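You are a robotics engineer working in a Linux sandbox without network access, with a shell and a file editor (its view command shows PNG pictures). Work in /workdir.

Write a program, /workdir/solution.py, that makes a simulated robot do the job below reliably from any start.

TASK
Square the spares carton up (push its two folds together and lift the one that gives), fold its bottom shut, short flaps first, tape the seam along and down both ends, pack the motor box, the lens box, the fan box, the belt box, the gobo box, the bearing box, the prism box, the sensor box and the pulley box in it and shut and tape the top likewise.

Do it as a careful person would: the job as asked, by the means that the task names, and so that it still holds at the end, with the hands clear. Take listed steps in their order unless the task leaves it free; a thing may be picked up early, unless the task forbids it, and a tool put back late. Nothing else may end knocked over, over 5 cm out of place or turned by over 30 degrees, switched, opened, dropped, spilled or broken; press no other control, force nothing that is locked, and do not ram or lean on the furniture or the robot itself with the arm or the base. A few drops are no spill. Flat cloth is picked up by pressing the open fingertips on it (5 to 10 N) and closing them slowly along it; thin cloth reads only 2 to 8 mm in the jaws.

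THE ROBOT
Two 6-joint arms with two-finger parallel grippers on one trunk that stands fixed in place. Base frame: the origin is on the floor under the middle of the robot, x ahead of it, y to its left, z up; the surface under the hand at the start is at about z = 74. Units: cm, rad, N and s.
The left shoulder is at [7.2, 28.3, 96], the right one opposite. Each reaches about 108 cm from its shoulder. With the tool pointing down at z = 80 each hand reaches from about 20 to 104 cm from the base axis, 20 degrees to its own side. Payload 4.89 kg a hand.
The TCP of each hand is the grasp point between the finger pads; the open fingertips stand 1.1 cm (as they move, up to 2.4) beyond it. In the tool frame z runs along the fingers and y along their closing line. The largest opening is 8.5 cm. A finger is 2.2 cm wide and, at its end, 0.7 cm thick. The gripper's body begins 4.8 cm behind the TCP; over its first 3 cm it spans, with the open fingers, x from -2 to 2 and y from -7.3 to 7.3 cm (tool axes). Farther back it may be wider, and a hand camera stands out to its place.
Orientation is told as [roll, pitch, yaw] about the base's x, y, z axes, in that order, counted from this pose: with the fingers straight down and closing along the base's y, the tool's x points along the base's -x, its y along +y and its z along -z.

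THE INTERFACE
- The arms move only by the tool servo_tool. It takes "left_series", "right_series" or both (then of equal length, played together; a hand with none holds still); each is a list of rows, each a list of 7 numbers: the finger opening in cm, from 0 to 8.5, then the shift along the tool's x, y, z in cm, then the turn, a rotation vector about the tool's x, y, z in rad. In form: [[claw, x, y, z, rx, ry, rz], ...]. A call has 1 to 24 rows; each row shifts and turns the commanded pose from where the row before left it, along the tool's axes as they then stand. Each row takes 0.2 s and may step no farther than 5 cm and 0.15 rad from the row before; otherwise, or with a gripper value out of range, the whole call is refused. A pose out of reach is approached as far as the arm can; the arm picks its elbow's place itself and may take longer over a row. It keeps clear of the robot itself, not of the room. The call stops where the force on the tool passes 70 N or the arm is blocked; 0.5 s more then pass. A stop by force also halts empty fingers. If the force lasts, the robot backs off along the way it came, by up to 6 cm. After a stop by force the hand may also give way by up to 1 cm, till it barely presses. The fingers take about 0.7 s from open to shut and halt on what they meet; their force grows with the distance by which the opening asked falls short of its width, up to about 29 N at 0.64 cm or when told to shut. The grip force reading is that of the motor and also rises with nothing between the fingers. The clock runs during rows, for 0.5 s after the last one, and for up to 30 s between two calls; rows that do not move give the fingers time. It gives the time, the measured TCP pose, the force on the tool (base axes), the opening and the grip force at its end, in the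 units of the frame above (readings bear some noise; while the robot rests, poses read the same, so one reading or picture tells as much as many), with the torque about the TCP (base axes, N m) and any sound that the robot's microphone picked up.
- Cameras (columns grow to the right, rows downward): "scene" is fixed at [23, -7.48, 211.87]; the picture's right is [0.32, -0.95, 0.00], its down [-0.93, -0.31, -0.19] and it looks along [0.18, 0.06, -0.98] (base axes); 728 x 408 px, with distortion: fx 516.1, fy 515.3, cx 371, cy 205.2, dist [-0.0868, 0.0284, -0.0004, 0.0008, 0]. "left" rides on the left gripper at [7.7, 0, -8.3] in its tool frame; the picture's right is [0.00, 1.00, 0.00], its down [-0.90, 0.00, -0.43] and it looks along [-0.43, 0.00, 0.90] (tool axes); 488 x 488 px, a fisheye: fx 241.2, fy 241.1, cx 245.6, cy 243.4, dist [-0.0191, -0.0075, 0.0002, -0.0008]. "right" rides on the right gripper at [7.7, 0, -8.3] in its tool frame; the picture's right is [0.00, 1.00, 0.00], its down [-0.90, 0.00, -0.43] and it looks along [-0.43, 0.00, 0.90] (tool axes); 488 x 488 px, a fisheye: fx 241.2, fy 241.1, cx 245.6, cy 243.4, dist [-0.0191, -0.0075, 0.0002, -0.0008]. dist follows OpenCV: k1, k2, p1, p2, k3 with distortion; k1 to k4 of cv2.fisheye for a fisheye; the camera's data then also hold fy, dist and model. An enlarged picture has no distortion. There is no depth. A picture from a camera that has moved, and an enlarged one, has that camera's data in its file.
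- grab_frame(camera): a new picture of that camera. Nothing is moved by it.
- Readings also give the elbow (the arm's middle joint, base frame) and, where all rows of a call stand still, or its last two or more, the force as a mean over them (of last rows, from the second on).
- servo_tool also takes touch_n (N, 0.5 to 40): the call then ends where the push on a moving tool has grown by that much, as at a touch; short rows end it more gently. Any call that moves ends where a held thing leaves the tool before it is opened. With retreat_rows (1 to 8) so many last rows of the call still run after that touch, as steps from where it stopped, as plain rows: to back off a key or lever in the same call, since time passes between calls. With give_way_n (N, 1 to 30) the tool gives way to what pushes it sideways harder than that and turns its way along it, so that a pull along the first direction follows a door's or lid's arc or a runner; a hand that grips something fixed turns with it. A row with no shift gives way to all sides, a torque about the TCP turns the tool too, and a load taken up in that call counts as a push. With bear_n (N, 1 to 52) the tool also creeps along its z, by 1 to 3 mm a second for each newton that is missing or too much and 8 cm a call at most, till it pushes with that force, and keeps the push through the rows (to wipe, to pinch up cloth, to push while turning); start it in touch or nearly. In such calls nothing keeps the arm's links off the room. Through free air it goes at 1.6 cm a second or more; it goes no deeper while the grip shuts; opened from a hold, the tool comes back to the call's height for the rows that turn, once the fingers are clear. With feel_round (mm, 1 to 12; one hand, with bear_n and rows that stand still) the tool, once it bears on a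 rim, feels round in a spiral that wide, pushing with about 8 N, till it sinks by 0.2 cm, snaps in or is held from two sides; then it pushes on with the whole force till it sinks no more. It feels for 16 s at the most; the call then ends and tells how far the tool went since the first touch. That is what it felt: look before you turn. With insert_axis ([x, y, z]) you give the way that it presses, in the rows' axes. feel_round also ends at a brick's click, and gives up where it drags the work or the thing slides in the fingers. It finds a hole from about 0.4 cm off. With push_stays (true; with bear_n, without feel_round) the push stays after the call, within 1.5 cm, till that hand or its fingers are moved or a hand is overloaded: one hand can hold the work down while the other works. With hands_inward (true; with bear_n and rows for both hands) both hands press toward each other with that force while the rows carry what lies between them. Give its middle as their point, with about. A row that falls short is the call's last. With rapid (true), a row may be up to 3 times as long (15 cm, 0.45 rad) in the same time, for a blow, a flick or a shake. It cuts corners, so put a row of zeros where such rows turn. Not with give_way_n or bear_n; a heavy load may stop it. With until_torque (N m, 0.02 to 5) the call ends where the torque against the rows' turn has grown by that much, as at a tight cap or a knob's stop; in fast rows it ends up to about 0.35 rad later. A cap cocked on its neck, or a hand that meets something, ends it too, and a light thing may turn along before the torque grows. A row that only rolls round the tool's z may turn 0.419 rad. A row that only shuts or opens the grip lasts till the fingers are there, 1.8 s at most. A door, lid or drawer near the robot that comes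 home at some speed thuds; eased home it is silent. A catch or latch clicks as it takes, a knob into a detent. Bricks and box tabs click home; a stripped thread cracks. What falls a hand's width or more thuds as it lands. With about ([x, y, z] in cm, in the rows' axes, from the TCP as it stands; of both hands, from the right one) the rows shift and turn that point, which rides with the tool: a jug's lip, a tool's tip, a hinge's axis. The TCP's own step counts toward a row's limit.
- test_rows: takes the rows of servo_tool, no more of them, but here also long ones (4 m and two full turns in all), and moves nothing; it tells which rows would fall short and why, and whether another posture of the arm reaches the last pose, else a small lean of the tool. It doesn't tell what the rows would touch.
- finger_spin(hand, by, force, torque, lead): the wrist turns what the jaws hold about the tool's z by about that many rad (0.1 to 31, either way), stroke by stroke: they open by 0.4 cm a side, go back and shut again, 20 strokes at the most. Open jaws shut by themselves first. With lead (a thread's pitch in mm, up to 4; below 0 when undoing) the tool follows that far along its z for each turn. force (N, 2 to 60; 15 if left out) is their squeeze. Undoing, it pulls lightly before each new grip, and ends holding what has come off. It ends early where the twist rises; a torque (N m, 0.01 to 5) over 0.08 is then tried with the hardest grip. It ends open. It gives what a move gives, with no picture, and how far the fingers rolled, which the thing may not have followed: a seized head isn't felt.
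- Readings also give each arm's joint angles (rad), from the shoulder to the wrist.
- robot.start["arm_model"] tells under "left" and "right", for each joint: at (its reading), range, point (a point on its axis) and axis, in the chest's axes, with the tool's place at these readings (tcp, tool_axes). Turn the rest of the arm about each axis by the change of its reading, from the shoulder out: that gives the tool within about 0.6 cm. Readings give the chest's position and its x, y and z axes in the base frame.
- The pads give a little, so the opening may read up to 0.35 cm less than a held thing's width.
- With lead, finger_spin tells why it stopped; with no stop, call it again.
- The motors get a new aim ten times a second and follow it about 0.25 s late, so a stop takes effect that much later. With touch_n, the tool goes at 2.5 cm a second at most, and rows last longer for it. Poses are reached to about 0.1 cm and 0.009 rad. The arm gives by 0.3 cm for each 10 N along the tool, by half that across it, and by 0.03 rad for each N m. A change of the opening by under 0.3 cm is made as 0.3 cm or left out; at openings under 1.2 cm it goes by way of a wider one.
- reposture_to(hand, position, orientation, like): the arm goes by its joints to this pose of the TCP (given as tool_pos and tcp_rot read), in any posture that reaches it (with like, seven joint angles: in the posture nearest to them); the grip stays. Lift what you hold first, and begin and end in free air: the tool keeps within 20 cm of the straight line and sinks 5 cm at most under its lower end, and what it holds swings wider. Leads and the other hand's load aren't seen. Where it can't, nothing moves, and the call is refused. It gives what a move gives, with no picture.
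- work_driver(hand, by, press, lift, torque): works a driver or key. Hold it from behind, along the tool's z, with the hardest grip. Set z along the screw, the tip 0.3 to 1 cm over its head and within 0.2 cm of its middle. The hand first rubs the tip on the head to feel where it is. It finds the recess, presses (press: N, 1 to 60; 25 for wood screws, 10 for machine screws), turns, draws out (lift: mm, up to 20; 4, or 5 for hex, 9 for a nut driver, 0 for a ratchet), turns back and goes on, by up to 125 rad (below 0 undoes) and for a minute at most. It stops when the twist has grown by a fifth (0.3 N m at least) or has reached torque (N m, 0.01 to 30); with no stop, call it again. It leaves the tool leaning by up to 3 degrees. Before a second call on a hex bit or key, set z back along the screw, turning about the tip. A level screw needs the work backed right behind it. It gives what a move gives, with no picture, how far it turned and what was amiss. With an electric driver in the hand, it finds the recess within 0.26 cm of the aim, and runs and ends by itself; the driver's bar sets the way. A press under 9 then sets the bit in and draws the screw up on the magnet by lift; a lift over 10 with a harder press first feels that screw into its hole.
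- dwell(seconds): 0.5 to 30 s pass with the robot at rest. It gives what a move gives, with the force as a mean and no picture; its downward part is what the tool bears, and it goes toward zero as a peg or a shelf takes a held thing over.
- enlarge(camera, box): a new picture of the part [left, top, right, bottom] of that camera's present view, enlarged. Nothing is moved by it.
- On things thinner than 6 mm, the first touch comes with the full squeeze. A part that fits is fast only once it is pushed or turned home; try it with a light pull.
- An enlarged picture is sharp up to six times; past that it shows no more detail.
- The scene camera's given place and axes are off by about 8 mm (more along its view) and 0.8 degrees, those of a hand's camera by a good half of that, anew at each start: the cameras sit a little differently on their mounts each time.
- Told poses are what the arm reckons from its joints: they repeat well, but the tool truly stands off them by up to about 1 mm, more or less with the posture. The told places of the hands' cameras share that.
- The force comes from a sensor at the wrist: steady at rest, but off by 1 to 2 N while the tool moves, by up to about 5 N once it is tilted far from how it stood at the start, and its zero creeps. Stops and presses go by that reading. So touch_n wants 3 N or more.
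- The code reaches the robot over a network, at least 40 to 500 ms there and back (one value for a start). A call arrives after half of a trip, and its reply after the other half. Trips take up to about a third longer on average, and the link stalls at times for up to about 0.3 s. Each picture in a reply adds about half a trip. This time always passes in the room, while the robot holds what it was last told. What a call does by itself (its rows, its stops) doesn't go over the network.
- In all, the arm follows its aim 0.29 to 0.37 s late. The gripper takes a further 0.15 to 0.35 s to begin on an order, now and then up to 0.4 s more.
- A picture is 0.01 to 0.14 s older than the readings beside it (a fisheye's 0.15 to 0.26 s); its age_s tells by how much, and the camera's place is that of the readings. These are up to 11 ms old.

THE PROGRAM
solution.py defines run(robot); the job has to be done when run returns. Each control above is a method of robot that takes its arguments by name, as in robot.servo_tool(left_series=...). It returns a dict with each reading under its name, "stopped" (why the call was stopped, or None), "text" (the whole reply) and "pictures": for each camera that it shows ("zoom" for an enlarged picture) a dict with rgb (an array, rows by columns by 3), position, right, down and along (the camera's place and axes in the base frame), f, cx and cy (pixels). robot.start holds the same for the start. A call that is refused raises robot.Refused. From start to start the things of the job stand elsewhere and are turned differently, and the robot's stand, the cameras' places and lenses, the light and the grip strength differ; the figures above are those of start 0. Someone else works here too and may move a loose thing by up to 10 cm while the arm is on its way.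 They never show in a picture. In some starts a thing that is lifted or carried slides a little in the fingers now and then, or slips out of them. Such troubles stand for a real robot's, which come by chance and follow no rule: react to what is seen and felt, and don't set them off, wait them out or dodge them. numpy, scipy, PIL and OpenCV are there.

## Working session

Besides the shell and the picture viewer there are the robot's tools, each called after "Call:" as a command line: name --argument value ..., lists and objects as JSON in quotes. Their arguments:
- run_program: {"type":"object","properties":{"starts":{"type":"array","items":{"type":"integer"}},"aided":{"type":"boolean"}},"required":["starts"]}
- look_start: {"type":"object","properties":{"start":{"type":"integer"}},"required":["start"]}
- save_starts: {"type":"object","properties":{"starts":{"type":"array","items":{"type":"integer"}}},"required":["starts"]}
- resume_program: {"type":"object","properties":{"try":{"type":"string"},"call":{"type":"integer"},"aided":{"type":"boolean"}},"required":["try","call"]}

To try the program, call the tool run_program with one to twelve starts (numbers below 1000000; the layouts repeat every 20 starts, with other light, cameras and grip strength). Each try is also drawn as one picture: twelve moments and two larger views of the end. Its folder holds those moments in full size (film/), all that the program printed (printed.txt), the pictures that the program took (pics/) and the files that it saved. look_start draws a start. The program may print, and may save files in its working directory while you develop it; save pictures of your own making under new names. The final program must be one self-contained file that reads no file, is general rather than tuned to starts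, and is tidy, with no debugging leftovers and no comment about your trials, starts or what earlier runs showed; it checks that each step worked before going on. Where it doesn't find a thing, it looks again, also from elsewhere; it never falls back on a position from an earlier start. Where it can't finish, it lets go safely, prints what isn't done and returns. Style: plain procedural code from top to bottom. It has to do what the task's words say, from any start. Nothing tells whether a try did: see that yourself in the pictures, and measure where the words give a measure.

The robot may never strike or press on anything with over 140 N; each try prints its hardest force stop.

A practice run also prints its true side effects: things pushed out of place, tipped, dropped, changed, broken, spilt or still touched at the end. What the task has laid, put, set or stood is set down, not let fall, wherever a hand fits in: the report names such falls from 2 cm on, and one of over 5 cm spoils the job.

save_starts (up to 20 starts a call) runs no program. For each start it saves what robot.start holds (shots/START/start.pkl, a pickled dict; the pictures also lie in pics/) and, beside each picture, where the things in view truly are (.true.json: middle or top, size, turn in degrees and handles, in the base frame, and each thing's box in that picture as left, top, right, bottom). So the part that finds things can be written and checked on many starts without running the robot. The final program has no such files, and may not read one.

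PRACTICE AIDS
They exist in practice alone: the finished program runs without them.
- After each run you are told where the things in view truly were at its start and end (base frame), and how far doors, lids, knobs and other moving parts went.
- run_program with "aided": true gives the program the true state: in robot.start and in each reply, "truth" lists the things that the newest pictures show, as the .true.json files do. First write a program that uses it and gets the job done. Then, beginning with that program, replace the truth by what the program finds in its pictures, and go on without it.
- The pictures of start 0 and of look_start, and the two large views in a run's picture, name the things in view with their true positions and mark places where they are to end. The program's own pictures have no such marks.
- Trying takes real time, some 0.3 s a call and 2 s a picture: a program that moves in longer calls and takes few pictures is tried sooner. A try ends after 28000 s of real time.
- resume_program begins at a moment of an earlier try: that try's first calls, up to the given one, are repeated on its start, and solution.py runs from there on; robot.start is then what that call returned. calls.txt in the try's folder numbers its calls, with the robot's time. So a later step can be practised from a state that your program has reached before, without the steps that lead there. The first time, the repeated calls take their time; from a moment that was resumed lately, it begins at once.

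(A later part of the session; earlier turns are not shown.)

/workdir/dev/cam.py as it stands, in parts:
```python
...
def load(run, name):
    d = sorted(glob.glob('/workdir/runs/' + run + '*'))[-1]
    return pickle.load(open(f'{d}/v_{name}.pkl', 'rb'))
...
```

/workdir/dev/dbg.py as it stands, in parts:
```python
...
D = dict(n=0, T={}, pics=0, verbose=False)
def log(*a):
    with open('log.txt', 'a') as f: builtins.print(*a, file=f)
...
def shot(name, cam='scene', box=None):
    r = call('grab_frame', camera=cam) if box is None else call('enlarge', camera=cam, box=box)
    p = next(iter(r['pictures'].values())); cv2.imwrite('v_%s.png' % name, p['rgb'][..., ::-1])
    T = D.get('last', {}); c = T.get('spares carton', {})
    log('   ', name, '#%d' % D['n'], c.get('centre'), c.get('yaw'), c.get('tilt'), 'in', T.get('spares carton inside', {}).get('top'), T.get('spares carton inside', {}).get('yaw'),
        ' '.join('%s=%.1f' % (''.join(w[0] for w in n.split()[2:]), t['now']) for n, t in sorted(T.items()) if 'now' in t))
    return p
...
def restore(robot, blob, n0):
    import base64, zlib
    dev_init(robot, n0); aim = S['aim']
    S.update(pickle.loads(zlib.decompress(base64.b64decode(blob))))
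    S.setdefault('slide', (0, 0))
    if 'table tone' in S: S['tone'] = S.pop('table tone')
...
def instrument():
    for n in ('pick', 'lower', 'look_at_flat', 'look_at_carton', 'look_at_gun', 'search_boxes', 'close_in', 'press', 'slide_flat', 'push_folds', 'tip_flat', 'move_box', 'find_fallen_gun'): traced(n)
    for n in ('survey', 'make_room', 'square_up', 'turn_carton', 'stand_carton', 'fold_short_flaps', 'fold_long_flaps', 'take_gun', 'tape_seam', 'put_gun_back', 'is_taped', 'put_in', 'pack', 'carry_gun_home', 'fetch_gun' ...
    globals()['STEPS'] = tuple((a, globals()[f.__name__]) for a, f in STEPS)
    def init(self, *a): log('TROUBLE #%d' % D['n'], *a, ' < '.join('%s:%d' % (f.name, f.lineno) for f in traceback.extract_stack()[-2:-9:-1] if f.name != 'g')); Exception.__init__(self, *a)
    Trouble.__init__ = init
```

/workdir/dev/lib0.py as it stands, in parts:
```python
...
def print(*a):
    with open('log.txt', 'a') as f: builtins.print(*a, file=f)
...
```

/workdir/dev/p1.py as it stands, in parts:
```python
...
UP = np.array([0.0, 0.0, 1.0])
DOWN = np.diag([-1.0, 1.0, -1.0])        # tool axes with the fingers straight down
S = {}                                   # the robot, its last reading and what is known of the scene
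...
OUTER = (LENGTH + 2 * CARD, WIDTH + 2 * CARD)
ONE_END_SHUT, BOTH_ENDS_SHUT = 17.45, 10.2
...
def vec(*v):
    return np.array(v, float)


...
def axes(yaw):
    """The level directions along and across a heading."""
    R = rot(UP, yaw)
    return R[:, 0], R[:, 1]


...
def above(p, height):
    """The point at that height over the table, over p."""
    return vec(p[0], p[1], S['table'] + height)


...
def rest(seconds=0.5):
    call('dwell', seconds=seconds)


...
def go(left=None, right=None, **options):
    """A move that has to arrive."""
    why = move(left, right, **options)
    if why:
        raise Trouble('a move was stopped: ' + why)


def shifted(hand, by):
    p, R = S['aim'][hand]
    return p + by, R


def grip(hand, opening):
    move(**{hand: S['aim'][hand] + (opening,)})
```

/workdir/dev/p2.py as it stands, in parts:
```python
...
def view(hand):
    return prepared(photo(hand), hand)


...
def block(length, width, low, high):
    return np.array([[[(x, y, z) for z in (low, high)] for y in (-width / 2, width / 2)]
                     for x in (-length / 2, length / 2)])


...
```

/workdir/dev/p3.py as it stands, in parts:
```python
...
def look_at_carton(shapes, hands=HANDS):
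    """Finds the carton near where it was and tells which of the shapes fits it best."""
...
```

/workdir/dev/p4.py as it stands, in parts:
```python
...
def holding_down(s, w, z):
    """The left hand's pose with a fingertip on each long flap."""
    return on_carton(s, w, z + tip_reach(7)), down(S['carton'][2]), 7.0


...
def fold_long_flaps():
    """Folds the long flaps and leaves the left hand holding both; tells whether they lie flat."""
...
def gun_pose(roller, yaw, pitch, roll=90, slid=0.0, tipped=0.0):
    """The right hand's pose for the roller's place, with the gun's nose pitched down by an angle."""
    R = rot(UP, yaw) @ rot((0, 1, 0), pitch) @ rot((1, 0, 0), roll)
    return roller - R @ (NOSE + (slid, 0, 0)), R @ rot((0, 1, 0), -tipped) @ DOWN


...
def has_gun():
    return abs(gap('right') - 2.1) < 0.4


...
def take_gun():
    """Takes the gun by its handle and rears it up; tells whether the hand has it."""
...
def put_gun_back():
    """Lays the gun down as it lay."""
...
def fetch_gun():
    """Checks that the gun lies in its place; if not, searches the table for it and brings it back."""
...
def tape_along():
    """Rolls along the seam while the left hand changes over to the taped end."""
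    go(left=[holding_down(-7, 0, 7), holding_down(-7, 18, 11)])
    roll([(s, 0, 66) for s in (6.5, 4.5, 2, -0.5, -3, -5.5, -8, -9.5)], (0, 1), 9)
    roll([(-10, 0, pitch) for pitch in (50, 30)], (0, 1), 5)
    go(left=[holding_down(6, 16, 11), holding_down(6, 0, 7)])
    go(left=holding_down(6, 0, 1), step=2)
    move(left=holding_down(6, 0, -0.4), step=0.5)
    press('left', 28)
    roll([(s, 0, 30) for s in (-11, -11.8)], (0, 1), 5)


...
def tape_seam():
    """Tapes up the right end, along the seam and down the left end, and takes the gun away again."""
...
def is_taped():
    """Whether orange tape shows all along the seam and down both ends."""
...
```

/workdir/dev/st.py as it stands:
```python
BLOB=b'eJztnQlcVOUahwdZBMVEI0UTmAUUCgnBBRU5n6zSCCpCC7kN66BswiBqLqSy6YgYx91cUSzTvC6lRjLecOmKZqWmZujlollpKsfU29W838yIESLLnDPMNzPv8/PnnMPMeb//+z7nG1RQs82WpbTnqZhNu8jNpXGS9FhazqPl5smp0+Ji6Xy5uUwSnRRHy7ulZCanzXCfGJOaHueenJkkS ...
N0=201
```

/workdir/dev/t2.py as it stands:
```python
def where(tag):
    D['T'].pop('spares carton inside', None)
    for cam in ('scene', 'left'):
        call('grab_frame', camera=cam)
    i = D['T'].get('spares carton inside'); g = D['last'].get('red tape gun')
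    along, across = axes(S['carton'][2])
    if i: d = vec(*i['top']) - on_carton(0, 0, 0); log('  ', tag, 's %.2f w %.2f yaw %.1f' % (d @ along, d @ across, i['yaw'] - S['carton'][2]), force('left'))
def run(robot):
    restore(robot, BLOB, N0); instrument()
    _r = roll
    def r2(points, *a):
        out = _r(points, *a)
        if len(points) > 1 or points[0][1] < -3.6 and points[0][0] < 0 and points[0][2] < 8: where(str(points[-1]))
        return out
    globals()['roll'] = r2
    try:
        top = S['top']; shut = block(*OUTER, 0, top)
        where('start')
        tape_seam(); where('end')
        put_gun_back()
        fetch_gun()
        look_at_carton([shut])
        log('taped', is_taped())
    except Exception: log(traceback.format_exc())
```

View /tmp/m.png

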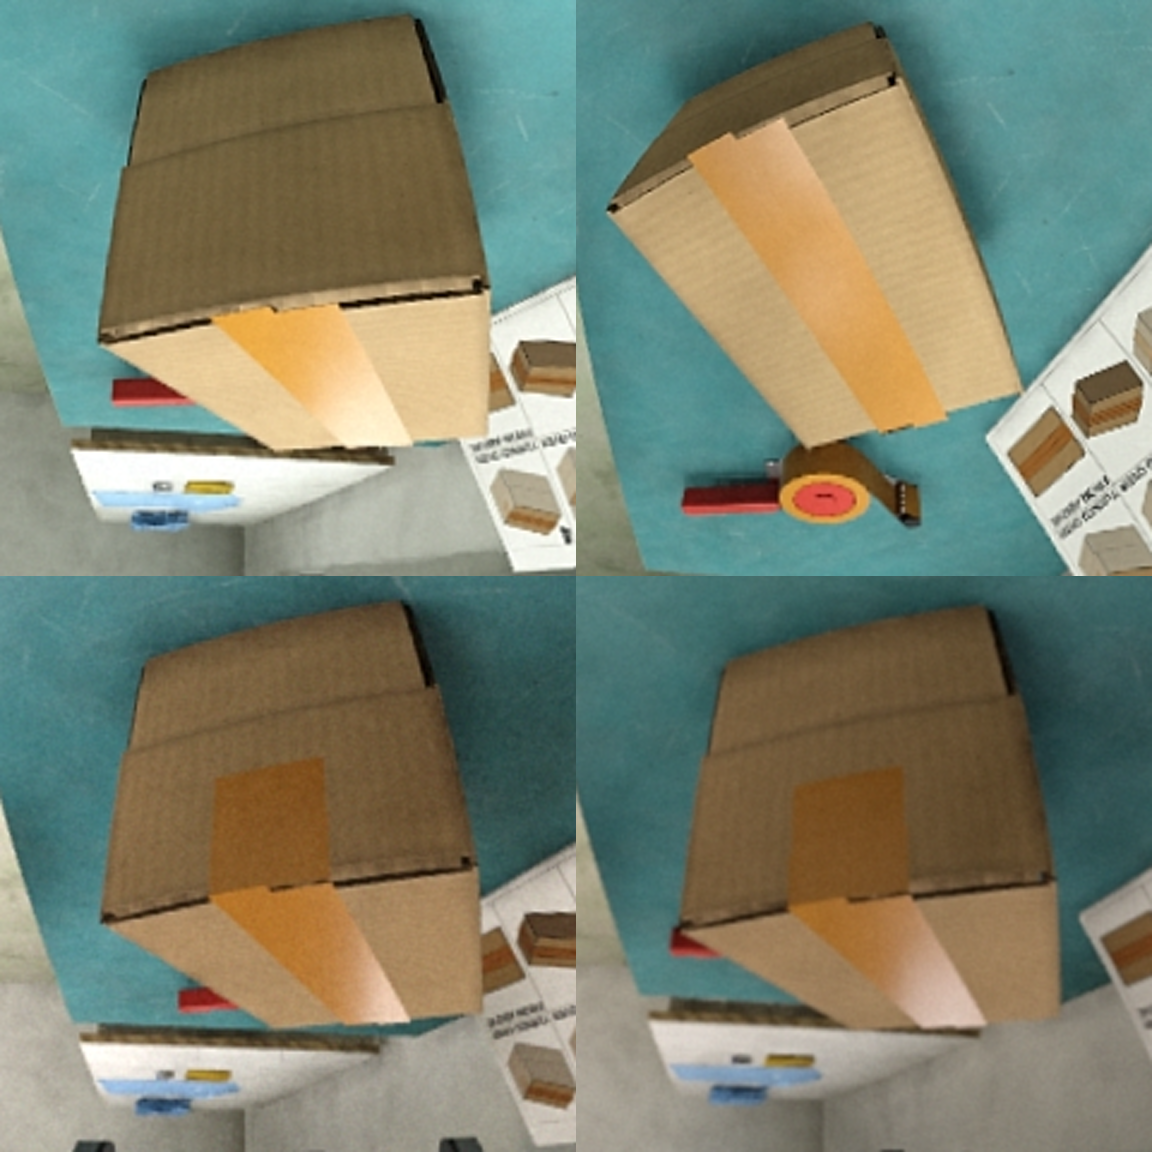

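```bash
cd /workdir/dev; cat > o9.py <<'EOF'
import pickle,glob,re,numpy as np,sys
exec(open('p1.py').read())
np.set_printoptions(precision=2,suppress=True,linewidth=170)
for d in sorted(glob.glob('/workdir/runs/089_*'))+glob.glob('/workdir/runs/091*'):
    L=open(d+'/log.txt').read()
    for n,sl,tp in re.findall(r'slide #(\d+) \S+ \S+ true (\S+) (\S+)\n',L):
        p=pickle.load(open(d+'/q%03d.pkl'%int(n),'rb')); r=p['reading']
        R=Rotation.from_euler('xyz',r['right_tcp_rot']).as_matrix()@DOWN; P=vec(*r['right_tool_pos'])
        if abs(R[2,1])<0.9: continue
        m=[m for m in re.finditer(r'== tape_seam\d at #(\d+).*mine \[(.*?)\] true \[(.*?)\] (\S+) \S+ in \[(.*?)\]',L) if int(m[1])>int(n)][0]
        g=p['truth']['red tape gun']; c,h=[(vec(*x)-P)@R@DOWN for x in (g['centre'],g['handles'][0])]
        t=np.array(m[5].split(','),float); al,ac=axes(float(m[4]))
        roller=P+R@DOWN@(c+(c-h)*1.5*(1,0,1)+(0,-5.1,0))
        print(d[14:],n,'c',c,'h',h,'roller s %.2f w %.2f'%((roller-t)@al,(roller-t)@ac),g['tilt'],g['yaw'],r['right_finger_gap'],r['right_grasp_force'])
EOF
python3 o9.py
```

```text
089_start121 300 c [ 4.65  1.79 -0.07] h [-4.68  0.05  0.38] roller s -14.52 w 0.11 90 -55.0 2.2 33.2
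089_start121 677 c [ 4.69  1.8  -0.14] h [-4.64  0.06  0.4 ] roller s -14.33 w -0.41 90 -55.0 2.2 32.8
089_start126 315 c [4.38 1.76 0.08] h [-5.01 -0.03  0.07] roller s -14.68 w 0.94 90 -56.0 2.19 28.5
089_start126 699 c [4.42 1.7  0.02] h [-4.98 -0.06  0.2 ] roller s -14.33 w 0.16 90 -56.0 2.19 28.0
089_start130 262 c [ 4.72  1.73 -0.16] h [-4.59  0.05  0.3 ] roller s -14.59 w 0.67 90 -56.0 2.2 27.6
089_start130 790 c [ 4.58  1.72 -0.09] h [-4.8  -0.01  0.3 ] roller s -14.56 w -0.26 90 -55.0 2.2 27.3
089_start131 290 c [4.45 1.79 0.22] h [-4.91 -0.    0.01] roller s -14.25 w 0.92 90 -56.0 2.21 40.9
089_start131 666 c [4.45 1.8  0.16] h [-4.92  0.05  0.  ] roller s -14.04 w -0.11 90 -55.0 2.21 40.9
089_start133 262 c [4.35 1.71 0.07] h [-5.02 -0.03  0.03] roller s -14.53 w 1.17 90 -56.0 2.21 34.8
089_start134 247 c [ 4.62  1.75 -0.1 ] h [-4.72  0.01  0.19] roller s -14.29 w 0.95 90 -55.0 2.2 24.8
089_start134 621 c [ 4.58  1.67 -0.07] h [-4.79 -0.02  0.26] roller s -13.98 w 0.07 90 -55.0 2.2 25.0
089_start135 316 c [ 4.54  1.74 -0.07] h [-4.83  0.06  0.14] roller s -14.29 w 0.83 90 -56.0 2.18 34.8
089_start135 693 c [4.27 1.76 0.02] h [-5.05 -0.02  0.05] roller s -14.52 w 0.05 90 -56.0 2.18 34.5
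089_start136 278 c [ 4.76  1.66 -0.18] h [-4.59  0.    0.43] roller s -14.38 w 0.59 90 -56.0 2.2 25.7
089_start136 691 c [ 4.76  1.63 -0.07] h [-4.6   0.03  0.44] roller s -14.34 w -0.31 90 -55.0 2.2 25.4
089_start137 196 c [4.73 1.73 0.07] h [-4.65 -0.02  0.26] roller s -14.32 w 0.70 90 -55.0 2.2 27.3
089_start137 569 c [4.71 1.71 0.04] h [-4.58 -0.06  0.26] roller s -14.36 w -0.19 89 -55.0 2.2 27.9
089_start139 322 c [4.44 1.74 0.04] h [-4.93  0.02  0.27] roller s -14.78 w 0.25 90 -55.0 2.2 31.6
089_start139 699 c [ 4.38  1.76 -0.01] h [-4.96  0.04  0.21] roller s -14.72 w -0.10 90 -55.0 2.2 31.8
089_start140 259 c [ 4.62  1.77 -0.04] h [-4.65 -0.01  0.17] roller s -14.26 w 0.77 89 -55.0 2.2 26.6
089_start140 634 c [ 4.59  1.71 -0.02] h [-4.7   0.01  0.15] roller s -14.17 w -0.32 90 -55.0 2.2 26.5
091_start133 278 c [4.3  1.75 0.11] h [-5.   -0.03 -0.04] roller s -14.66 w 1.00 89 -56.0 2.21 35.4
```

```bash
cd /workdir/dev; python3 - <<'EOF'
s=open('p4.py').read()
s=s.replace('''    """Rolls along the seam while the left hand changes over to the taped end."""
    go(left=[holding_down(-7, 0, 7), holding_down(-7, 18, 11)])
''','''    """Rolls along the seam while the left hand changes over to the taped end.

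    A carton that stands on its open flaps leans under that hand and springs back as it lets go."""
    go(left=[holding_down(-7, 0, 7), holding_down(-7, 18, 11)])
    S['carton'] = S['carton'] - axes(S['carton'][2])[1] * 0.08 * (S['top'] - BOTH_ENDS_SHUT)
''')
open('p4.py','w').write(s)
EOF
./mk.sh p1.py p2.py p3.py p4.py p5.py dbg.py st.py t2.py
```

```text
(no output)
```

Call:
resume_program --try "089_start133" --call 201 --aided true

```text
start 133: the program ran to its end; ended at 555 s after 139 calls; force stops 0; side effects: none; picture: runs/092_start133/film.png
truly, at the start (base frame, cm): spares carton middle [44.1, -15.8, 74.2], turned -55.0 degrees; motor box middle [40.7, 6.5, 75.8], turned 74.0 degrees; spares carton inside top [40.7, -18.2, 81.8], turned -55.0 degrees; lens box middle [58.5, 21.3, 75.6], turned 140.0 degrees; fan box middle [48.7, 21.8, 75.2], turned -78.0 degrees; belt box middle [63.7, -5.7, 75.1], turned 15.0 degrees; gobo box middle [64.1, 29.8, 75.0], turned -129.0 degrees; bearing box middle [60.1, 8.9, 75.4], turned -85.0 degrees; prism box middle [57.9, 2.3, 75.5], turned 119.0 degrees; sensor box middle [73.6, 3.0, 75.0], turned -89.0 degrees; pulley box middle [35.1, 13.7, 75.3], turned -33.0 degrees; spares carton right top flap middle [61.6, -26.2, 74.4], turned to -0.0 degrees (shut 90.0, open 0.0); carton leaflet middle [86.0, -25.9, 87.3], turned -102.0 degrees; spares carton back top flap middle [59.8, -23.1, 75.1], turned to 0.0 degrees (shut 90.0, open 0.0); spares carton back wall middle [52.8, -28.1, 75.1], turned to 178.0 degrees (shut 90.0, open 0.0); spares carton back bottom flap middle [45.7, -33.0, 75.1], turned to 0.0 degrees (shut 90.0, open 0.0)
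truly, at the end (base frame, cm): spares carton middle [44.2, -19.7, 86.4], turned -55.0 degrees; motor box middle [43.0, 14.7, 75.8], turned 125.0 degrees; spares carton inside top [50.5, -15.3, 90.6], turned -55.0 degrees; lens box middle [58.5, 21.3, 75.6], turned 140.0 degrees; fan box middle [48.7, 21.8, 75.2], turned -78.0 degrees; gobo box middle [64.1, 29.8, 75.0], turned -129.0 degrees; bearing box middle [63.7, 14.7, 75.4], turned -55.0 degrees; prism box middle [55.0, 29.0, 75.5], turned 125.0 degrees; sensor box middle [68.6, 21.0, 75.0], turned -55.0 degrees; spares carton right bottom flap middle [55.0, -21.5, 90.8], turned to 90.0 degrees (shut 90.0, open 0.0); spares carton left bottom flap middle [46.3, -9.5, 90.8], turned to 90.0 degrees (shut 90.0, open 0.0); spares carton right wall middle [57.0, -24.7, 86.4], turned to 87.9 degrees (shut 90.0, open 0.0); spares carton left wall middle [44.3, -6.3, 86.4], turned to 87.9 degrees (shut 90.0, open 0.0); spares carton front bottom flap middle [47.3, -17.5, 91.2], turned to 90.3 degrees (shut 90.0, open 0.0); spares carton back bottom flap middle [54.0, -13.5, 91.2], turned to 90.3 degrees (shut 90.0, open 0.0); spares carton back wall middle [57.1, -11.3, 86.4], turned to 92.1 degrees (shut 90.0, open 0.0)
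truly, parts that move: spares carton right top flap turns from 90 (shut) to 0 (open) degrees: -0 at the start, -0 to -0 on the way, -0 at the end; spares carton back top flap turns from 90 (shut) to 0 (open) degrees: 0 at the start, 0 to 0 on the way, 0 at the end; spares carton back wall turns from 90 (shut) to 0 (open) degrees: 178 at the start, 92.1 to 178 on the way, 92.1 at the end; spares carton back bottom flap turns from 90 (shut) to 0 (open) degrees: 0 at the start, 0 to 90.3 on the way, 90.3 at the end; spares carton left bottom flap turns from 90 (shut) to 0 (open) degrees: 90 at the start, 90 to 90 on the way, 90 at the end; spares carton left wall turns from 90 (shut) to 0 (open) degrees: 88 at the start, 87.9 to 88 on the way, 87.9 at the end; spares carton front bottom flap turns from 90 (shut) to 0 (open) degrees: 90.3 at the start, 90.3 to 90.3 on the way, 90.3 at the end; spares carton right bottom flap turns from 90 (shut) to 0 (open) degrees: 90 at the start, 90 to 90 on the way, 90 at the end
```

```bash
cd /workdir/dev; sed 's/-11.3,-//g' ../runs/092_start133/log.txt | cut -c1-300 | grep -v "^#.*left hand): the held" | tail -24
```

```text
   (8, 0, 70) s -0.30 w -0.05 yaw 1.1 [-1.3  0.1 17.8]
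     roll #258 2.21 6.5,0.0@66:11.6/0.7r 4.5,0.0@66:10.0/0.8r 2.0,0.0@66:9.7/0.8r -0.5,0.0@66:9.7/0.8r -3.0,0.0@66:7.3/0.7r -5.5,0.0@66:8.5/0.7r -8.0,0.0@66:9.5/0.7r -9.5,0.0@66:8.3/0.7
   (-9.5, 0, 66) s -0.27 w 0.03 yaw 1.1 [-0.5  0.   0. ]
     roll #262 2.21 -10.0,0.0@50:6.6/0.8r -10.0,0.0@30:5.6/0.8
   (-10, 0, 30) s -0.33 w -0.05 yaw 1.1 [-0.6  0.2 -0.1]
  press('left', 28) #270 -> -0.0653883802821504
     roll #272 2.21 -11.0,0.0@30:5.0/0.8 -11.8,0.0@30:0.0/0.6
   (-11.8, 0, 30) s -0.27 w 0.03 yaw 1.1 [-4.3  4.7 26.4]
   slide #278 0.10 -1.0 true -0.15 -1.1
   (-11.35, np.float64(-3.749999999999999), np.float64(7.499999999999997)) s -0.19 w -0.02 yaw 1.1 [-2.8  2.7 25.9]
#302 servo t497 L [ 54.1 -20.5  92.8] [-2.2  2.  25.7] 7.33 R [ 38.5   2.8 103.4] [-6.2  4.4 -7.8] 2.25  snap
     roll #302 2.25 1.0@5:0.1/2.0 1.0@5:0.4/1.7 1.0@5:0.7/1.4 1.0@5:0.3/1.1 1.0@5:0.5/0.8 1.0@5:6.8/0.6r 1.3@5:5.3/0.6 1.6@5:4.9/0.6 2.0@5:4.6/0.6 2.3@5:5.4/0.6r 2.7@5:4.0/0.6 3.0@5:6.1/0.6 3.4@6:3.9/0.6 3.7@7:3.8/0.6 4.1@8:5.9/0.6 4.4@9:5.0/0.6r 4.6@25:3.2/0.6 4.6@35:3.8/0.6 4.6@44:5.4/0.7 4.6@48:4
   slide #307 0.05 -2.3 true -0.13 -2.3
   slide #311 0.13 -2.3 true -0.14 -2.3
   slide #315 0.13 -1.6 true -0.16 -2.3
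== tape_seam1 at #315 t516 mine [ 50.62 -15.45 -56.13] true [44.2, -19.7, 86.4] -55.0 90 in [50.5, -15.3, 90.6] -55.0 bbf=90 bw=92 fbf=90 lbf=90 lw=88 rbf=90 rw=88
   end s -0.19 w -0.02 yaw 1.1 [-0.5  0.3  0.5]
== put_gun_back1 at #323 t534 mine [ 50.62 -15.45 -56.13] true [44.2, -19.7, 86.4] -55.0 90 in [50.5, -15.3, 90.6] -55.0 bbf=90 bw=92 fbf=90 lbf=90 lw=88 rbf=90 rw=88
  look_at_gun() #330 -> [ 50.97 -55.74  14.28]
== fetch_gun1 at #330 t544 mine [ 50.62 -15.45 -56.13] true [44.2, -19.7, 86.4] -55.0 90 in [50.5, -15.3, 90.6] -55.0 bbf=90 bw=92 fbf=90 lbf=90 lw=88 rbf=90 rw=88
  look_at_carton() #335 -> 0
== is_taped1 at #340 t555 mine [ 50.69 -15.58 -55.97] true [44.2, -19.7, 86.4] -55.0 90 in [50.5, -15.3, 90.6] -55.0 bbf=90 bw=92 fbf=90 lbf=90 lw=88 rbf=90 rw=88
     -> True 
taped True
```

```bash
cd /workdir/dev; python3 rs.py 089_start108 carry_gun_home1; cat > t2.py <<'EOF'
def gun(tag):
    view('right'); g = D['last'].get('red tape gun'); log(tag, g and (g['centre'], g['yaw'], g['tilt']), S['gun'])
def run(robot):
    restore(robot, BLOB, N0); instrument()
    _c = carry_gun_home
    def c2(*a):
        D['verbose'] = True; _c(*a); D['verbose'] = False
    globals()['carry_gun_home'] = c2
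    try:
        fetch_gun(); gun('end')
    except Exception: log(traceback.format_exc())
EOF
./mk.sh p1.py p2.py p3.py p4.py p5.py dbg.py st.py t2.py
```

```text
/workdir/runs/089_start108 287
```

Call:
resume_program --try "089_start108" --call 287 --aided true

```text
start 108: the program ran to its end; ended at 705 s after 111 calls; force stops 0; side effects: none; picture: runs/093_start108/film.png
truly, at the start (base frame, cm): spares carton middle [56.0, -12.6, 74.2], turned -56.0 degrees; motor box middle [53.6, 5.3, 75.8], turned 22.0 degrees; spares carton inside top [52.5, -14.9, 81.8], turned -56.0 degrees; lens box middle [57.5, 33.3, 75.6], turned 26.0 degrees; fan box middle [54.9, 18.3, 75.2], turned 149.0 degrees; belt box middle [72.6, 11.2, 75.1], turned -65.0 degrees; gobo box middle [78.3, 0.4, 75.0], turned 72.0 degrees; bearing box middle [46.5, 9.0, 75.4], turned 140.0 degrees; prism box middle [62.6, 6.3, 75.5], turned -172.0 degrees; sensor box middle [73.2, 24.6, 75.0], turned -26.0 degrees; pulley box middle [47.0, 16.2, 75.3], turned 175.0 degrees; spares carton back wall middle [64.4, -25.0, 75.1], turned to 178.0 degrees (shut 90.0, open 0.0); spares carton back bottom flap middle [57.2, -29.8, 75.1], turned to 0.0 degrees (shut 90.0, open 0.0); spares carton right bottom flap middle [59.5, -32.5, 74.4], turned to -0.0 degrees (shut 90.0, open 0.0); spares carton back top flap middle [71.5, -20.2, 75.1], turned to 0.0 degrees (shut 90.0, open 0.0); spares carton front bottom flap middle [48.8, -17.4, 74.2], turned to 0.0 degrees (shut 90.0, open 0.0)
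truly, at the end (base frame, cm): spares carton middle [44.0, -19.7, 86.4], turned -54.0 degrees; motor box middle [48.3, 23.6, 75.8], turned 36.0 degrees; spares carton inside top [50.1, -15.2, 90.6], turned -54.0 degrees; lens box middle [57.5, 33.3, 75.6], turned 26.0 degrees; fan box middle [54.9, 18.3, 75.2], turned 149.0 degrees; belt box middle [68.8, 14.6, 75.1], turned -54.0 degrees; gobo box middle [66.6, 29.0, 75.0], turned 35.0 degrees; bearing box middle [39.7, 14.8, 75.4], turned 125.0 degrees; prism box middle [63.3, 21.1, 75.5], turned 125.0 degrees; sensor box middle [73.2, 24.6, 75.0], turned -26.0 degrees; pulley box middle [47.0, 16.2, 75.3], turned 175.0 degrees; red tape gun middle [62.3, -52.9, 76.9], turned 2.0 degrees; spares carton left wall middle [43.6, -6.3, 86.4], turned to 88.4 degrees (shut 90.0, open 0.0); spares carton right wall middle [56.9, -24.3, 86.4], turned to 88.4 degrees (shut 90.0, open 0.0); spares carton left bottom flap middle [45.8, -9.4, 90.8], turned to 89.7 degrees (shut 90.0, open 0.0); spares carton right bottom flap middle [54.7, -21.2, 90.8], turned to 89.7 degrees (shut 90.0, open 0.0)
truly, parts that move: spares carton back wall turns from 90 (shut) to 0 (open) degrees: 178 at the start, 70.4 to 178 on the way, 91.6 at the end; spares carton back bottom flap turns from 90 (shut) to 0 (open) degrees: 0 at the start, 0 to 90.3 on the way, 90 at the end; spares carton right bottom flap turns from 90 (shut) to 0 (open) degrees: -0 at the start, -0 to 92.5 on the way, 89.7 at the end; spares carton back top flap turns from 90 (shut) to 0 (open) degrees: 0 at the start, 0 to 0 on the way, 0 at the end; spares carton front bottom flap turns from 90 (shut) to 0 (open) degrees: 0 at the start, 0 to 90.4 on the way, 90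 at the end; spares carton left top flap turns from 90 (shut) to 0 (open) degrees: 0 at the start, 0 to 0 on the way, 0 at the end; spares carton left wall turns from 90 (shut) to 0 (open) degrees: 2 at the start, 2 to 109.6 on the way, 88.4 at the end; spares carton front top flap turns from 90 (shut) to 0 (open) degrees: 0 at the start, 0 to 0 on the way, 0 at the end
```

```bash
cd /workdir/dev; cut -c1-220 ../runs/093_start108/log.txt | sed 's/L \[[^]]*\] \[[^]]*\] [0-9.]* R/R/' | tail -44
```

```text
  look_at_gun() #306 -> None
  find_fallen_gun() #323 -> (array([ 90.09, -63.69,  78.06]), np.float64(129.58248701706316), np.float64(-18.452504337019377), np.float64(-90.0))
#326 servo t561 R [ 82.1 -61.4 106. ] [ 0.  -0.2 -0.3] 6.09  
#327 servo t564 R [ 91.4 -65.5  90.9] [0.  0.  0.1] 6.09  
#328 servo t569 R [ 91.4 -65.5  79. ] [-0.5  0.   0.7] 6.09  
#329 servo t571 R [ 91.4 -65.5  79. ] [ 0.4 -0.7  0.5] 3.4  
#330 servo t576 R [ 82.  -61.5 110.1] [-0.4 -0.4 -0.2] 0.0 stopped in row 17 (right hand): the held thing left the tool thud
#331 servo t577 R [ 82.2 -61.3 109.9] [ 0.2  0.2 -0.1] 0.0  
#332 servo t580 R [ 78.5 -55.8 109.9] [ 0.2 -0.4 -0.1] 0.0  
#333 servo t583 R [ 74.8 -50.2 109.9] [ 0.3 -0.1  0.3] 0.0  
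#334 servo t584 R [ 74.9 -50.2 105.9] [ 0.  -0.8  0.1] 0.0  
#335 servo t590 R [ 74.7 -50.2 100. ] [ 0.4 -0.1  0.6] 0.0  
#336 servo t592 R [ 74.6 -50.2  98. ] [ 0.3 -0.5  0.5] 0.0  
#337 servo t594 R [ 74.6 -50.2  98. ] [ 0.  -0.4  0.7] 5.52  
#338 servo t595 R [ 72.3 -50.8 104.6] [ 0.2 -0.4 -0.3] 5.52  
== carry_gun_home1 at #338 t595 mine [ 50.72 -14.72 -54.56] true [44.0, -19.7, 86.4] -54.0 90 in [50.1, -15.2, 90.6] -54.0 bbf=90 bw=92 fbf=90 lbf=90 lw=88 rbf=90 rw=88
  look_at_gun() #357 -> None
  find_fallen_gun() #374 -> (array([ 87.2 , -67.81,  78.14]), np.float64(128.93555788545464), np.float64(-18.665667283754427), np.float64(-90.0))
#377 servo t647 R [ 80.2 -65.5 106. ] [ 0.1 -0.2  0.9] 6.01  
#378 servo t650 R [ 88.5 -69.7  91.2] [-0.7 -0.1  0.6] 6.01  
#379 servo t655 R [ 88.5 -69.6  79.1] [0.3 0.  0.2] 6.01  
#380 servo t658 R [ 88.5 -69.6  79.2] [ 0.5 -0.7  2.9] 3.44  
#381 servo t662 R [ 80.3 -65.4 110. ] [ 0.1 -0.2 -3.8] 3.4  
#382 servo t665 R [ 77.5 -57.8 110. ] [ 0.  -0.5 -3.9] 3.4  
#383 servo t668 R [ 74.7 -50.3 110. ] [ 0.2 -0.4 -4.2] 3.4  
#384 servo t670 R [ 74.7 -50.3 105.9] [-1.4  0.  -5.1] 3.4  
#385 servo t675 R [ 74.6 -50.3 100.1] [-0.2 -0.2 -3.2] 3.4  
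#386 servo t678 R [ 74.6 -50.3  98.4] [-0.9 -0.4 -2.2] 3.4 stopped in row 8 (right hand): the force on the tool changed 
#387 servo t686 R [ 57.9 -54.5  89.1] [ 1.1 -2.9  2.5] 3.44  
#388 servo t691 R [ 52.2 -55.8  81.9] [-8.2 -2.   9.5] 3.44  
#389 servo t693 R [ 52.3 -55.8  81.9] [-1.1 -0.2 -0.5] 5.48  
#390 servo t695 R [ 53.6 -60.5  86.5] [-1.2 -0.4 -1.3] 5.48  
== carry_gun_home2 at #390 t695 mine [ 50.72 -14.72 -54.56] true [44.0, -19.7, 86.4] -54.0 90 in [50.1, -15.2, 90.6] -54.0 bbf=90 bw=92 fbf=90 lbf=90 lw=88 rbf=90 rw=88
  look_at_gun() #397 -> [ 62.3  -52.82   1.69]
== fetch_gun1 at #397 t704 mine [ 50.72 -14.72 -54.56] true [44.0, -19.7, 86.4] -54.0 90 in [50.1, -15.2, 90.6] -54.0 bbf=90 bw=92 fbf=90 lbf=90 lw=88 rbf=90 rw=88
end ([62.3, -52.9, 76.9], 2.0, 0) [ 65.11 -54.59  13.93]
```

```bash
cd /workdir/dev; python3 rs.py 089_start131 take_gun1; cat > tstage.py <<'EOF'
def gun(tag):
    view('right'); g = D['last'].get('red tape gun'); log(tag, g and (g['centre'], g['yaw'], g['tilt']), S['gun'])
def drop():
    log('STAGED DROP'); grip('right', 5); rest(); grip('right', 0); shot('drop')
def once(name, when, action):
    f = globals()[name]
    def g(*a, **k):
        if when(*a, **k):
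            globals()[name] = f; action()
        return f(*a, **k)
    globals()[name] = g
def rest_of_seal():
    shut = block(*OUTER, 0, S['top'])
    tape_seam()
    if has_gun(): put_gun_back()
    fetch_gun(); look_at_carton([shut])
    for _ in range(2):
        if is_taped(): break
        if fold_long_flaps():
            look_at_carton([shut], ('right',))
            if take_gun(): tape_seam()
            if has_gun(): put_gun_back()
            fetch_gun()
        look_at_carton([shut])
    else: log('taped', is_taped())
    shot('end')
def run(robot):
    restore(robot, BLOB, N0); instrument(); stage()
    try: rest_of_seal()
    except Exception: log(traceback.format_exc())
EOF
cat > t2.py <<'EOF'
def stage():
    once('roll', lambda pts, *a: pts[0][2] == 5, drop)
EOF
cat > sl.sh <<'EOF'
#!/bin/bash
d=$(ls -d /workdir/runs/$1* | tail -1); grep -v "^#.*left hand): the held\|^  press\|^     roll" $d/log.txt | sed 's/np.float64//g; s/ mine .*//; s/\(\.[0-9][0-9]\)[0-9]*/\1/g' | cut -c1-${2:-200}; cat $d/printed.txt
EOF
chmod +x sl.sh; ./mk.sh p1.py p2.py p3.py p4.py p5.py dbg.py st.py tstage.py t2.py; cat st.py | tail -1
```

```text
/workdir/runs/089_start131 229
N0=229
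```

Call:
resume_program --try "089_start131" --call 229 --aided true

```text
start 131: the program ran to its end; ended at 558 s after 121 calls; force stops 0; side effects: none; picture: runs/094_start131/film.png
truly, at the start (base frame, cm): spares carton middle [40.1, -27.4, 74.2], turned -56.0 degrees; motor box middle [36.1, -5.7, 75.8], turned -121.0 degrees; spares carton inside top [36.5, -29.7, 81.8], turned -56.0 degrees; lens box middle [65.3, -6.7, 75.6], turned 130.0 degrees; fan box middle [56.4, 1.8, 75.2], turned 169.0 degrees; belt box middle [66.7, 5.2, 75.1], turned 162.0 degrees; gobo box middle [37.3, 15.5, 75.0], turned -40.0 degrees; bearing box middle [46.9, 16.2, 75.4], turned 150.0 degrees; prism box middle [55.8, -17.0, 75.5], turned -173.0 degrees; sensor box middle [50.3, -5.2, 75.0], turned -117.0 degrees; pulley box middle [35.5, 5.4, 75.3], turned 162.0 degrees; spares carton back wall middle [48.4, -39.8, 75.1], turned to 178.0 degrees (shut 90.0, open 0.0); spares carton back top flap middle [55.5, -35.1, 75.1], turned to 0.0 degrees (shut 90.0, open 0.0); spares carton back bottom flap middle [41.2, -44.6, 75.1], turned to 0.0 degrees (shut 90.0, open 0.0); spares carton front top flap middle [47.2, -22.6, 74.2], turned to 0.0 degrees (shut 90.0, open 0.0); spares carton left wall middle [38.1, -24.4, 74.8], turned to 2.0 degrees (shut 90.0, open 0.0)
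truly, at the end (base frame, cm): spares carton middle [44.1, -19.5, 86.4], turned -55.0 degrees; motor box middle [35.1, 26.7, 75.8], turned -55.0 degrees; spares carton inside top [50.4, -15.1, 90.6], turned -55.0 degrees; lens box middle [62.1, 21.4, 75.6], turned 125.0 degrees; fan box middle [56.3, 14.7, 75.2], turned -145.0 degrees; belt box middle [66.8, 14.6, 75.1], turned 125.0 degrees; gobo box middle [37.3, 15.5, 75.0], turned -40.0 degrees; prism box middle [68.7, 26.0, 75.5], turned -145.0 degrees; sensor box middle [52.4, 22.0, 75.0], turned -145.0 degrees; spares carton right bottom flap middle [54.9, -21.4, 90.8], turned to 90.0 degrees (shut 90.0, open 0.0); spares carton left bottom flap middle [46.3, -9.4, 90.8], turned to 90.0 degrees (shut 90.0, open 0.0); spares carton right wall middle [57.0, -24.6, 86.4], turned to 87.5 degrees (shut 90.0, open 0.0); spares carton left wall middle [44.3, -6.2, 86.4], turned to 87.5 degrees (shut 90.0, open 0.0); spares carton front bottom flap middle [47.3, -17.3, 91.2], turned to 90.3 degrees (shut 90.0, open 0.0); spares carton back bottom flap middle [54.0, -13.4, 91.2], turned to 90.3 degrees (shut 90.0, open 0.0); spares carton back wall middle [57.1, -11.3, 86.4], turned to 92.5 degrees (shut 90.0, open 0.0)
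truly, parts that move: spares carton back wall turns from 90 (shut) to 0 (open) degrees: 178 at the start, 70.3 to 178 on the way, 92.5 at the end; spares carton back top flap turns from 90 (shut) to 0 (open) degrees: 0 at the start, 0 to 0 on the way, 0 at the end; spares carton back bottom flap turns from 90 (shut) to 0 (open) degrees: 0 at the start, 0 to 90.3 on the way, 90.3 at the end; spares carton front top flap turns from 90 (shut) to 0 (open) degrees: 0 at the start, 0 to 0 on the way, 0 at the end; spares carton left wall turns from 90 (shut) to 0 (open) degrees: 2 at the start, 2 to 109.7 on the way, 87.5 at the end; spares carton left top flap turns from 90 (shut) to 0 (open) degrees: 0 at the start, 0 to 0 on the way, 0 at the end; spares carton front bottom flap turns from 90 (shut) to 0 (open) degrees: 0 at the start, 0 to 90.4 on the way, 90.3 at the end; spares carton left bottom flap turns from 90 (shut) to 0 (open) degrees: 0 at the start, 0 to 93 on the way, 90 at the end
```

```bash
cd /workdir/dev; ./sl.sh 094
```

```text
   slide #231 0.05 -0.6 true -0.17 -1.1
   slide #235 -0.03 -1.6 true -0.09 -1.5
   slide #238 -0.04 -1.8 true -0.08 -1.3
   slide #258 -0.12 -2.5 true -0.12 -1.0
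   slide #293 0.00 -2.3 true -0.06 -1.9
STAGED DROP
#296 servo t486 L [ 54.  -20.4  92.8] [-2.2  3.6 26.6] 7.25 R [32.3 11.7 95.6] [-0.9  2.2 -4.6] 5.04  snap
    drop #299 [44.1, -19.4, 86.4] -55.0 90 in [50.4, -15.1, 90.6] -55.0 bbf=90.3 bw=92.5 fbf=90.3 rbf=90.0
#313 servo t504 L [ 54.  -20.4  92.8] [-1.6  2.4 26. ] 7.25 R [ 37.5   3.9 103.8] [-2.9  3.9 -9.8] 2.21  snap
   slide #318 1.71 1.3 true 1.54 0.8
   slide #322 1.66 1.0 true 1.59 1.2
   slide #326 1.70 1.4 true 1.48 1.3
== tape_seam1 at #326 t521
== put_gun_back1 at #332 t540
  look_at_gun() #339 -> [ 59.67 -63.79  27.12]
== fetch_gun1 at #339 t548
  look_at_carton() #344 -> 0
== is_taped1 at #349 t558
     -> True 
    end #350 [44.1, -19.5, 86.4] -55.0 90 in [50.4, -15.1, 90.6] -55.0 bbf=90.3 bw=92.5 fbf=90.3 lbf=90.0 lw=87.5 rbf=90.0 rw=87.5
```

```bash
cd /workdir/dev; cat > t2.py <<'EOF'
def stage():
    once('gun_at', lambda *a: a == (15, 5, 90), drop)
EOF
./mk.sh p1.py p2.py p3.py p4.py p5.py dbg.py st.py tstage.py t2.py
```

```text
(no output)
```

Call:
resume_program --try "089_start131" --call 229 --aided true

```text
start 131: the program ran to its end; ended at 647 s after 169 calls; force stops 0; side effects: none; picture: runs/095_start131/film.png
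truly, at the start (base frame, cm): spares carton middle [40.1, -27.4, 74.2], turned -56.0 degrees; motor box middle [36.1, -5.7, 75.8], turned -121.0 degrees; spares carton inside top [36.5, -29.7, 81.8], turned -56.0 degrees; lens box middle [65.3, -6.7, 75.6], turned 130.0 degrees; fan box middle [56.4, 1.8, 75.2], turned 169.0 degrees; belt box middle [66.7, 5.2, 75.1], turned 162.0 degrees; gobo box middle [37.3, 15.5, 75.0], turned -40.0 degrees; bearing box middle [46.9, 16.2, 75.4], turned 150.0 degrees; prism box middle [55.8, -17.0, 75.5], turned -173.0 degrees; sensor box middle [50.3, -5.2, 75.0], turned -117.0 degrees; pulley box middle [35.5, 5.4, 75.3], turned 162.0 degrees; spares carton back wall middle [48.4, -39.8, 75.1], turned to 178.0 degrees (shut 90.0, open 0.0); spares carton back top flap middle [55.5, -35.1, 75.1], turned to 0.0 degrees (shut 90.0, open 0.0); spares carton back bottom flap middle [41.2, -44.6, 75.1], turned to 0.0 degrees (shut 90.0, open 0.0); spares carton front top flap middle [47.2, -22.6, 74.2], turned to 0.0 degrees (shut 90.0, open 0.0); spares carton left wall middle [38.1, -24.4, 74.8], turned to 2.0 degrees (shut 90.0, open 0.0)
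truly, at the end (base frame, cm): spares carton middle [44.3, -20.6, 86.4], turned -56.0 degrees; motor box middle [35.1, 26.7, 75.8], turned -55.0 degrees; spares carton inside top [50.7, -16.4, 90.6], turned -56.0 degrees; lens box middle [62.1, 21.4, 75.6], turned 125.0 degrees; fan box middle [56.3, 16.2, 75.2], turned -155.0 degrees; belt box middle [66.8, 14.6, 75.1], turned 125.0 degrees; gobo box middle [37.5, 17.3, 75.0], turned -26.0 degrees; prism box middle [68.7, 26.0, 75.5], turned -145.0 degrees; sensor box middle [52.4, 22.0, 75.0], turned -145.0 degrees; spares carton right bottom flap middle [55.1, -22.7, 90.8], turned to 90.0 degrees (shut 90.0, open 0.0); spares carton left bottom flap middle [46.6, -10.6, 90.8], turned to 90.0 degrees (shut 90.0, open 0.0); spares carton left wall middle [44.7, -7.3, 86.4], turned to 87.5 degrees (shut 90.0, open 0.0); spares carton right wall middle [57.1, -25.9, 86.4], turned to 87.5 degrees (shut 90.0, open 0.0); spares carton front bottom flap middle [47.5, -18.5, 91.2], turned to 90.3 degrees (shut 90.0, open 0.0); spares carton back bottom flap middle [54.3, -14.7, 91.2], turned to 90.3 degrees (shut 90.0, open 0.0); spares carton back wall middle [57.4, -12.6, 86.4], turned to 92.5 degrees (shut 90.0, open 0.0)
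truly, parts that move: spares carton back wall turns from 90 (shut) to 0 (open) degrees: 178 at the start, 92.5 to 178 on the way, 92.5 at the end; spares carton back top flap turns from 90 (shut) to 0 (open) degrees: 0 at the start, 0 to 0 on the way, 0 at the end; spares carton back bottom flap turns from 90 (shut) to 0 (open) degrees: 0 at the start, 0 to 90.3 on the way, 90.3 at the end; spares carton front top flap turns from 90 (shut) to 0 (open) degrees: 0 at the start, 0 to 0 on the way, 0 at the end; spares carton left wall turns from 90 (shut) to 0 (open) degrees: 2 at the start, 2 to 87.5 on the way, 87.5 at the end; spares carton left bottom flap turns from 90 (shut) to 0 (open) degrees: 90 at the start, 90 to 90 on the way, 90 at the end; spares carton front bottom flap turns from 90 (shut) to 0 (open) degrees: 90.3 at the start, 90.3 to 90.3 on the way, 90.3 at the end; spares carton right bottom flap turns from 90 (shut) to 0 (open) degrees: 90 at the start, 90 to 90 on the way, 90 at the end
```

```bash
cd /workdir/dev; ./sl.sh 095
```

```text
   slide #231 0.06 -0.5 true -0.17 -1.1
   slide #235 -0.03 -1.6 true -0.07 -1.7
   slide #238 -0.04 -1.8 true -0.07 -2.0
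   slide #259 -0.05 -2.2 true -0.11 -0.9
   slide #294 -0.02 -2.1 true -0.08 -1.5
#315 servo t502 L [ 54.1 -20.4  92.8] [-2.   2.8 26.2] 7.2 R [ 38.3   3.1 103.3] [-3.   6.1 -8. ] 2.21  snap
   slide #320 0.03 -2.8 true -0.08 -3.0
STAGED DROP
#322 servo t512 L [ 65.    2.7 103.9] [ 0.4  0.1 -0.6] 6.91 R [ 38.4   3.  114.6] [-0.6  2.2 -5.4] 4.96  thud, thud
    drop #325 [44.3, -20.6, 86.4] -56.0 90 in [50.7, -16.4, 90.6] -56.0 bbf=90.3 bw=92.5 lbf=90.0 lw=87.5 rbf=90.0
   slide #326 0.03 -2.8 true 
   slide #328 0.03 -2.8 true 
== tape_seam1 at #328 t521
  look_at_gun() #347 -> None
  find_fallen_gun() #364 -> (array([58.53, 10.02, 77.23]), (177.81), (3.97), (0.0))
== carry_gun_home1 at #380 t627
  look_at_gun() #387 -> [ 59.26 -63.8   28.07]
== fetch_gun1 at #387 t636
  look_at_carton() #392 -> 0
== is_taped1 at #397 t647
     -> True 
    end #398 [44.3, -20.6, 86.4] -56.0 90 in [50.7, -16.4, 90.6] -56.0 bbf=90.3 bw=92.5 fbf=90.3 lbf=90.0 lw=87.5 rbf=90.0 rw=87.5
```

```bash
cd /workdir/dev; python3 rs.py 089_start131 take_gun2; cat > t2.py <<'EOF'
def stage():
    go(right=gun_pose(above(vec(58, -56), 5.6), -8, 88)); grip('right', 2.7); rest(); grip('right', 0); go(right=shifted('right', UP * 5)); shot('slid', 'right')
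EOF
./mk.sh p1.py p2.py p3.py p4.py p5.py dbg.py st.py tstage.py t2.py
```

```text
/workdir/runs/089_start131 605
```

```bash
cd /workdir/dev; ls; cat t2.py; cat mk.sh; ls ../runs | tail -20
```

```text
bak064
bak073
cam.py
d1.py
d2.py
d3.py
d4.py
d5.py
d6.py
dbg.py
dry.py
e1.py
e10.py
e11.py
e12.py
e13.py
e2.py
e3.py
e4.py
e5.py
e6.py
e7.py
e8.py
e9.py
fl0.py
g1.py
g2.py
g3.py
g4.py
g5.py
gp.py
gun0.py
kin.py
lay.py
lg.py
lib0.py
mk.sh
model0.py
mont.py
mv.py
o1.py
o2.py
o3.py
o4.py
o5.py
o6.py
o7.py
o8.py
o9.py
off.py
ofl.py
ov.py
p1.py
p2.py
p3.py
p3_old.py
p4.py
p4_old.py
p5.py
qv.py
rs.py
sl.sh
sq0.py
st.py
t1.py
t2.py
t3.py
tf.py
tp0.py
tstage.py
def stage():
    go(right=gun_pose(above(vec(58, -56), 5.6), -8, 88)); grip('right', 2.7); rest(); grip('right', 0); go(right=shifted('right', UP * 5)); shot('slid', 'right')
#!/bin/bash
cd /workdir/dev; cat "$@" > ../solution.py; python3 -m py_compile ../solution.py
087_start122
088_start125
089_start108
089_start121
089_start126
089_start130
089_start131
089_start133
089_start134
089_start135
089_start136
089_start137
089_start139
089_start140
090_start133
091_start133
092_start133
093_start108
094_start131
095_start131
```

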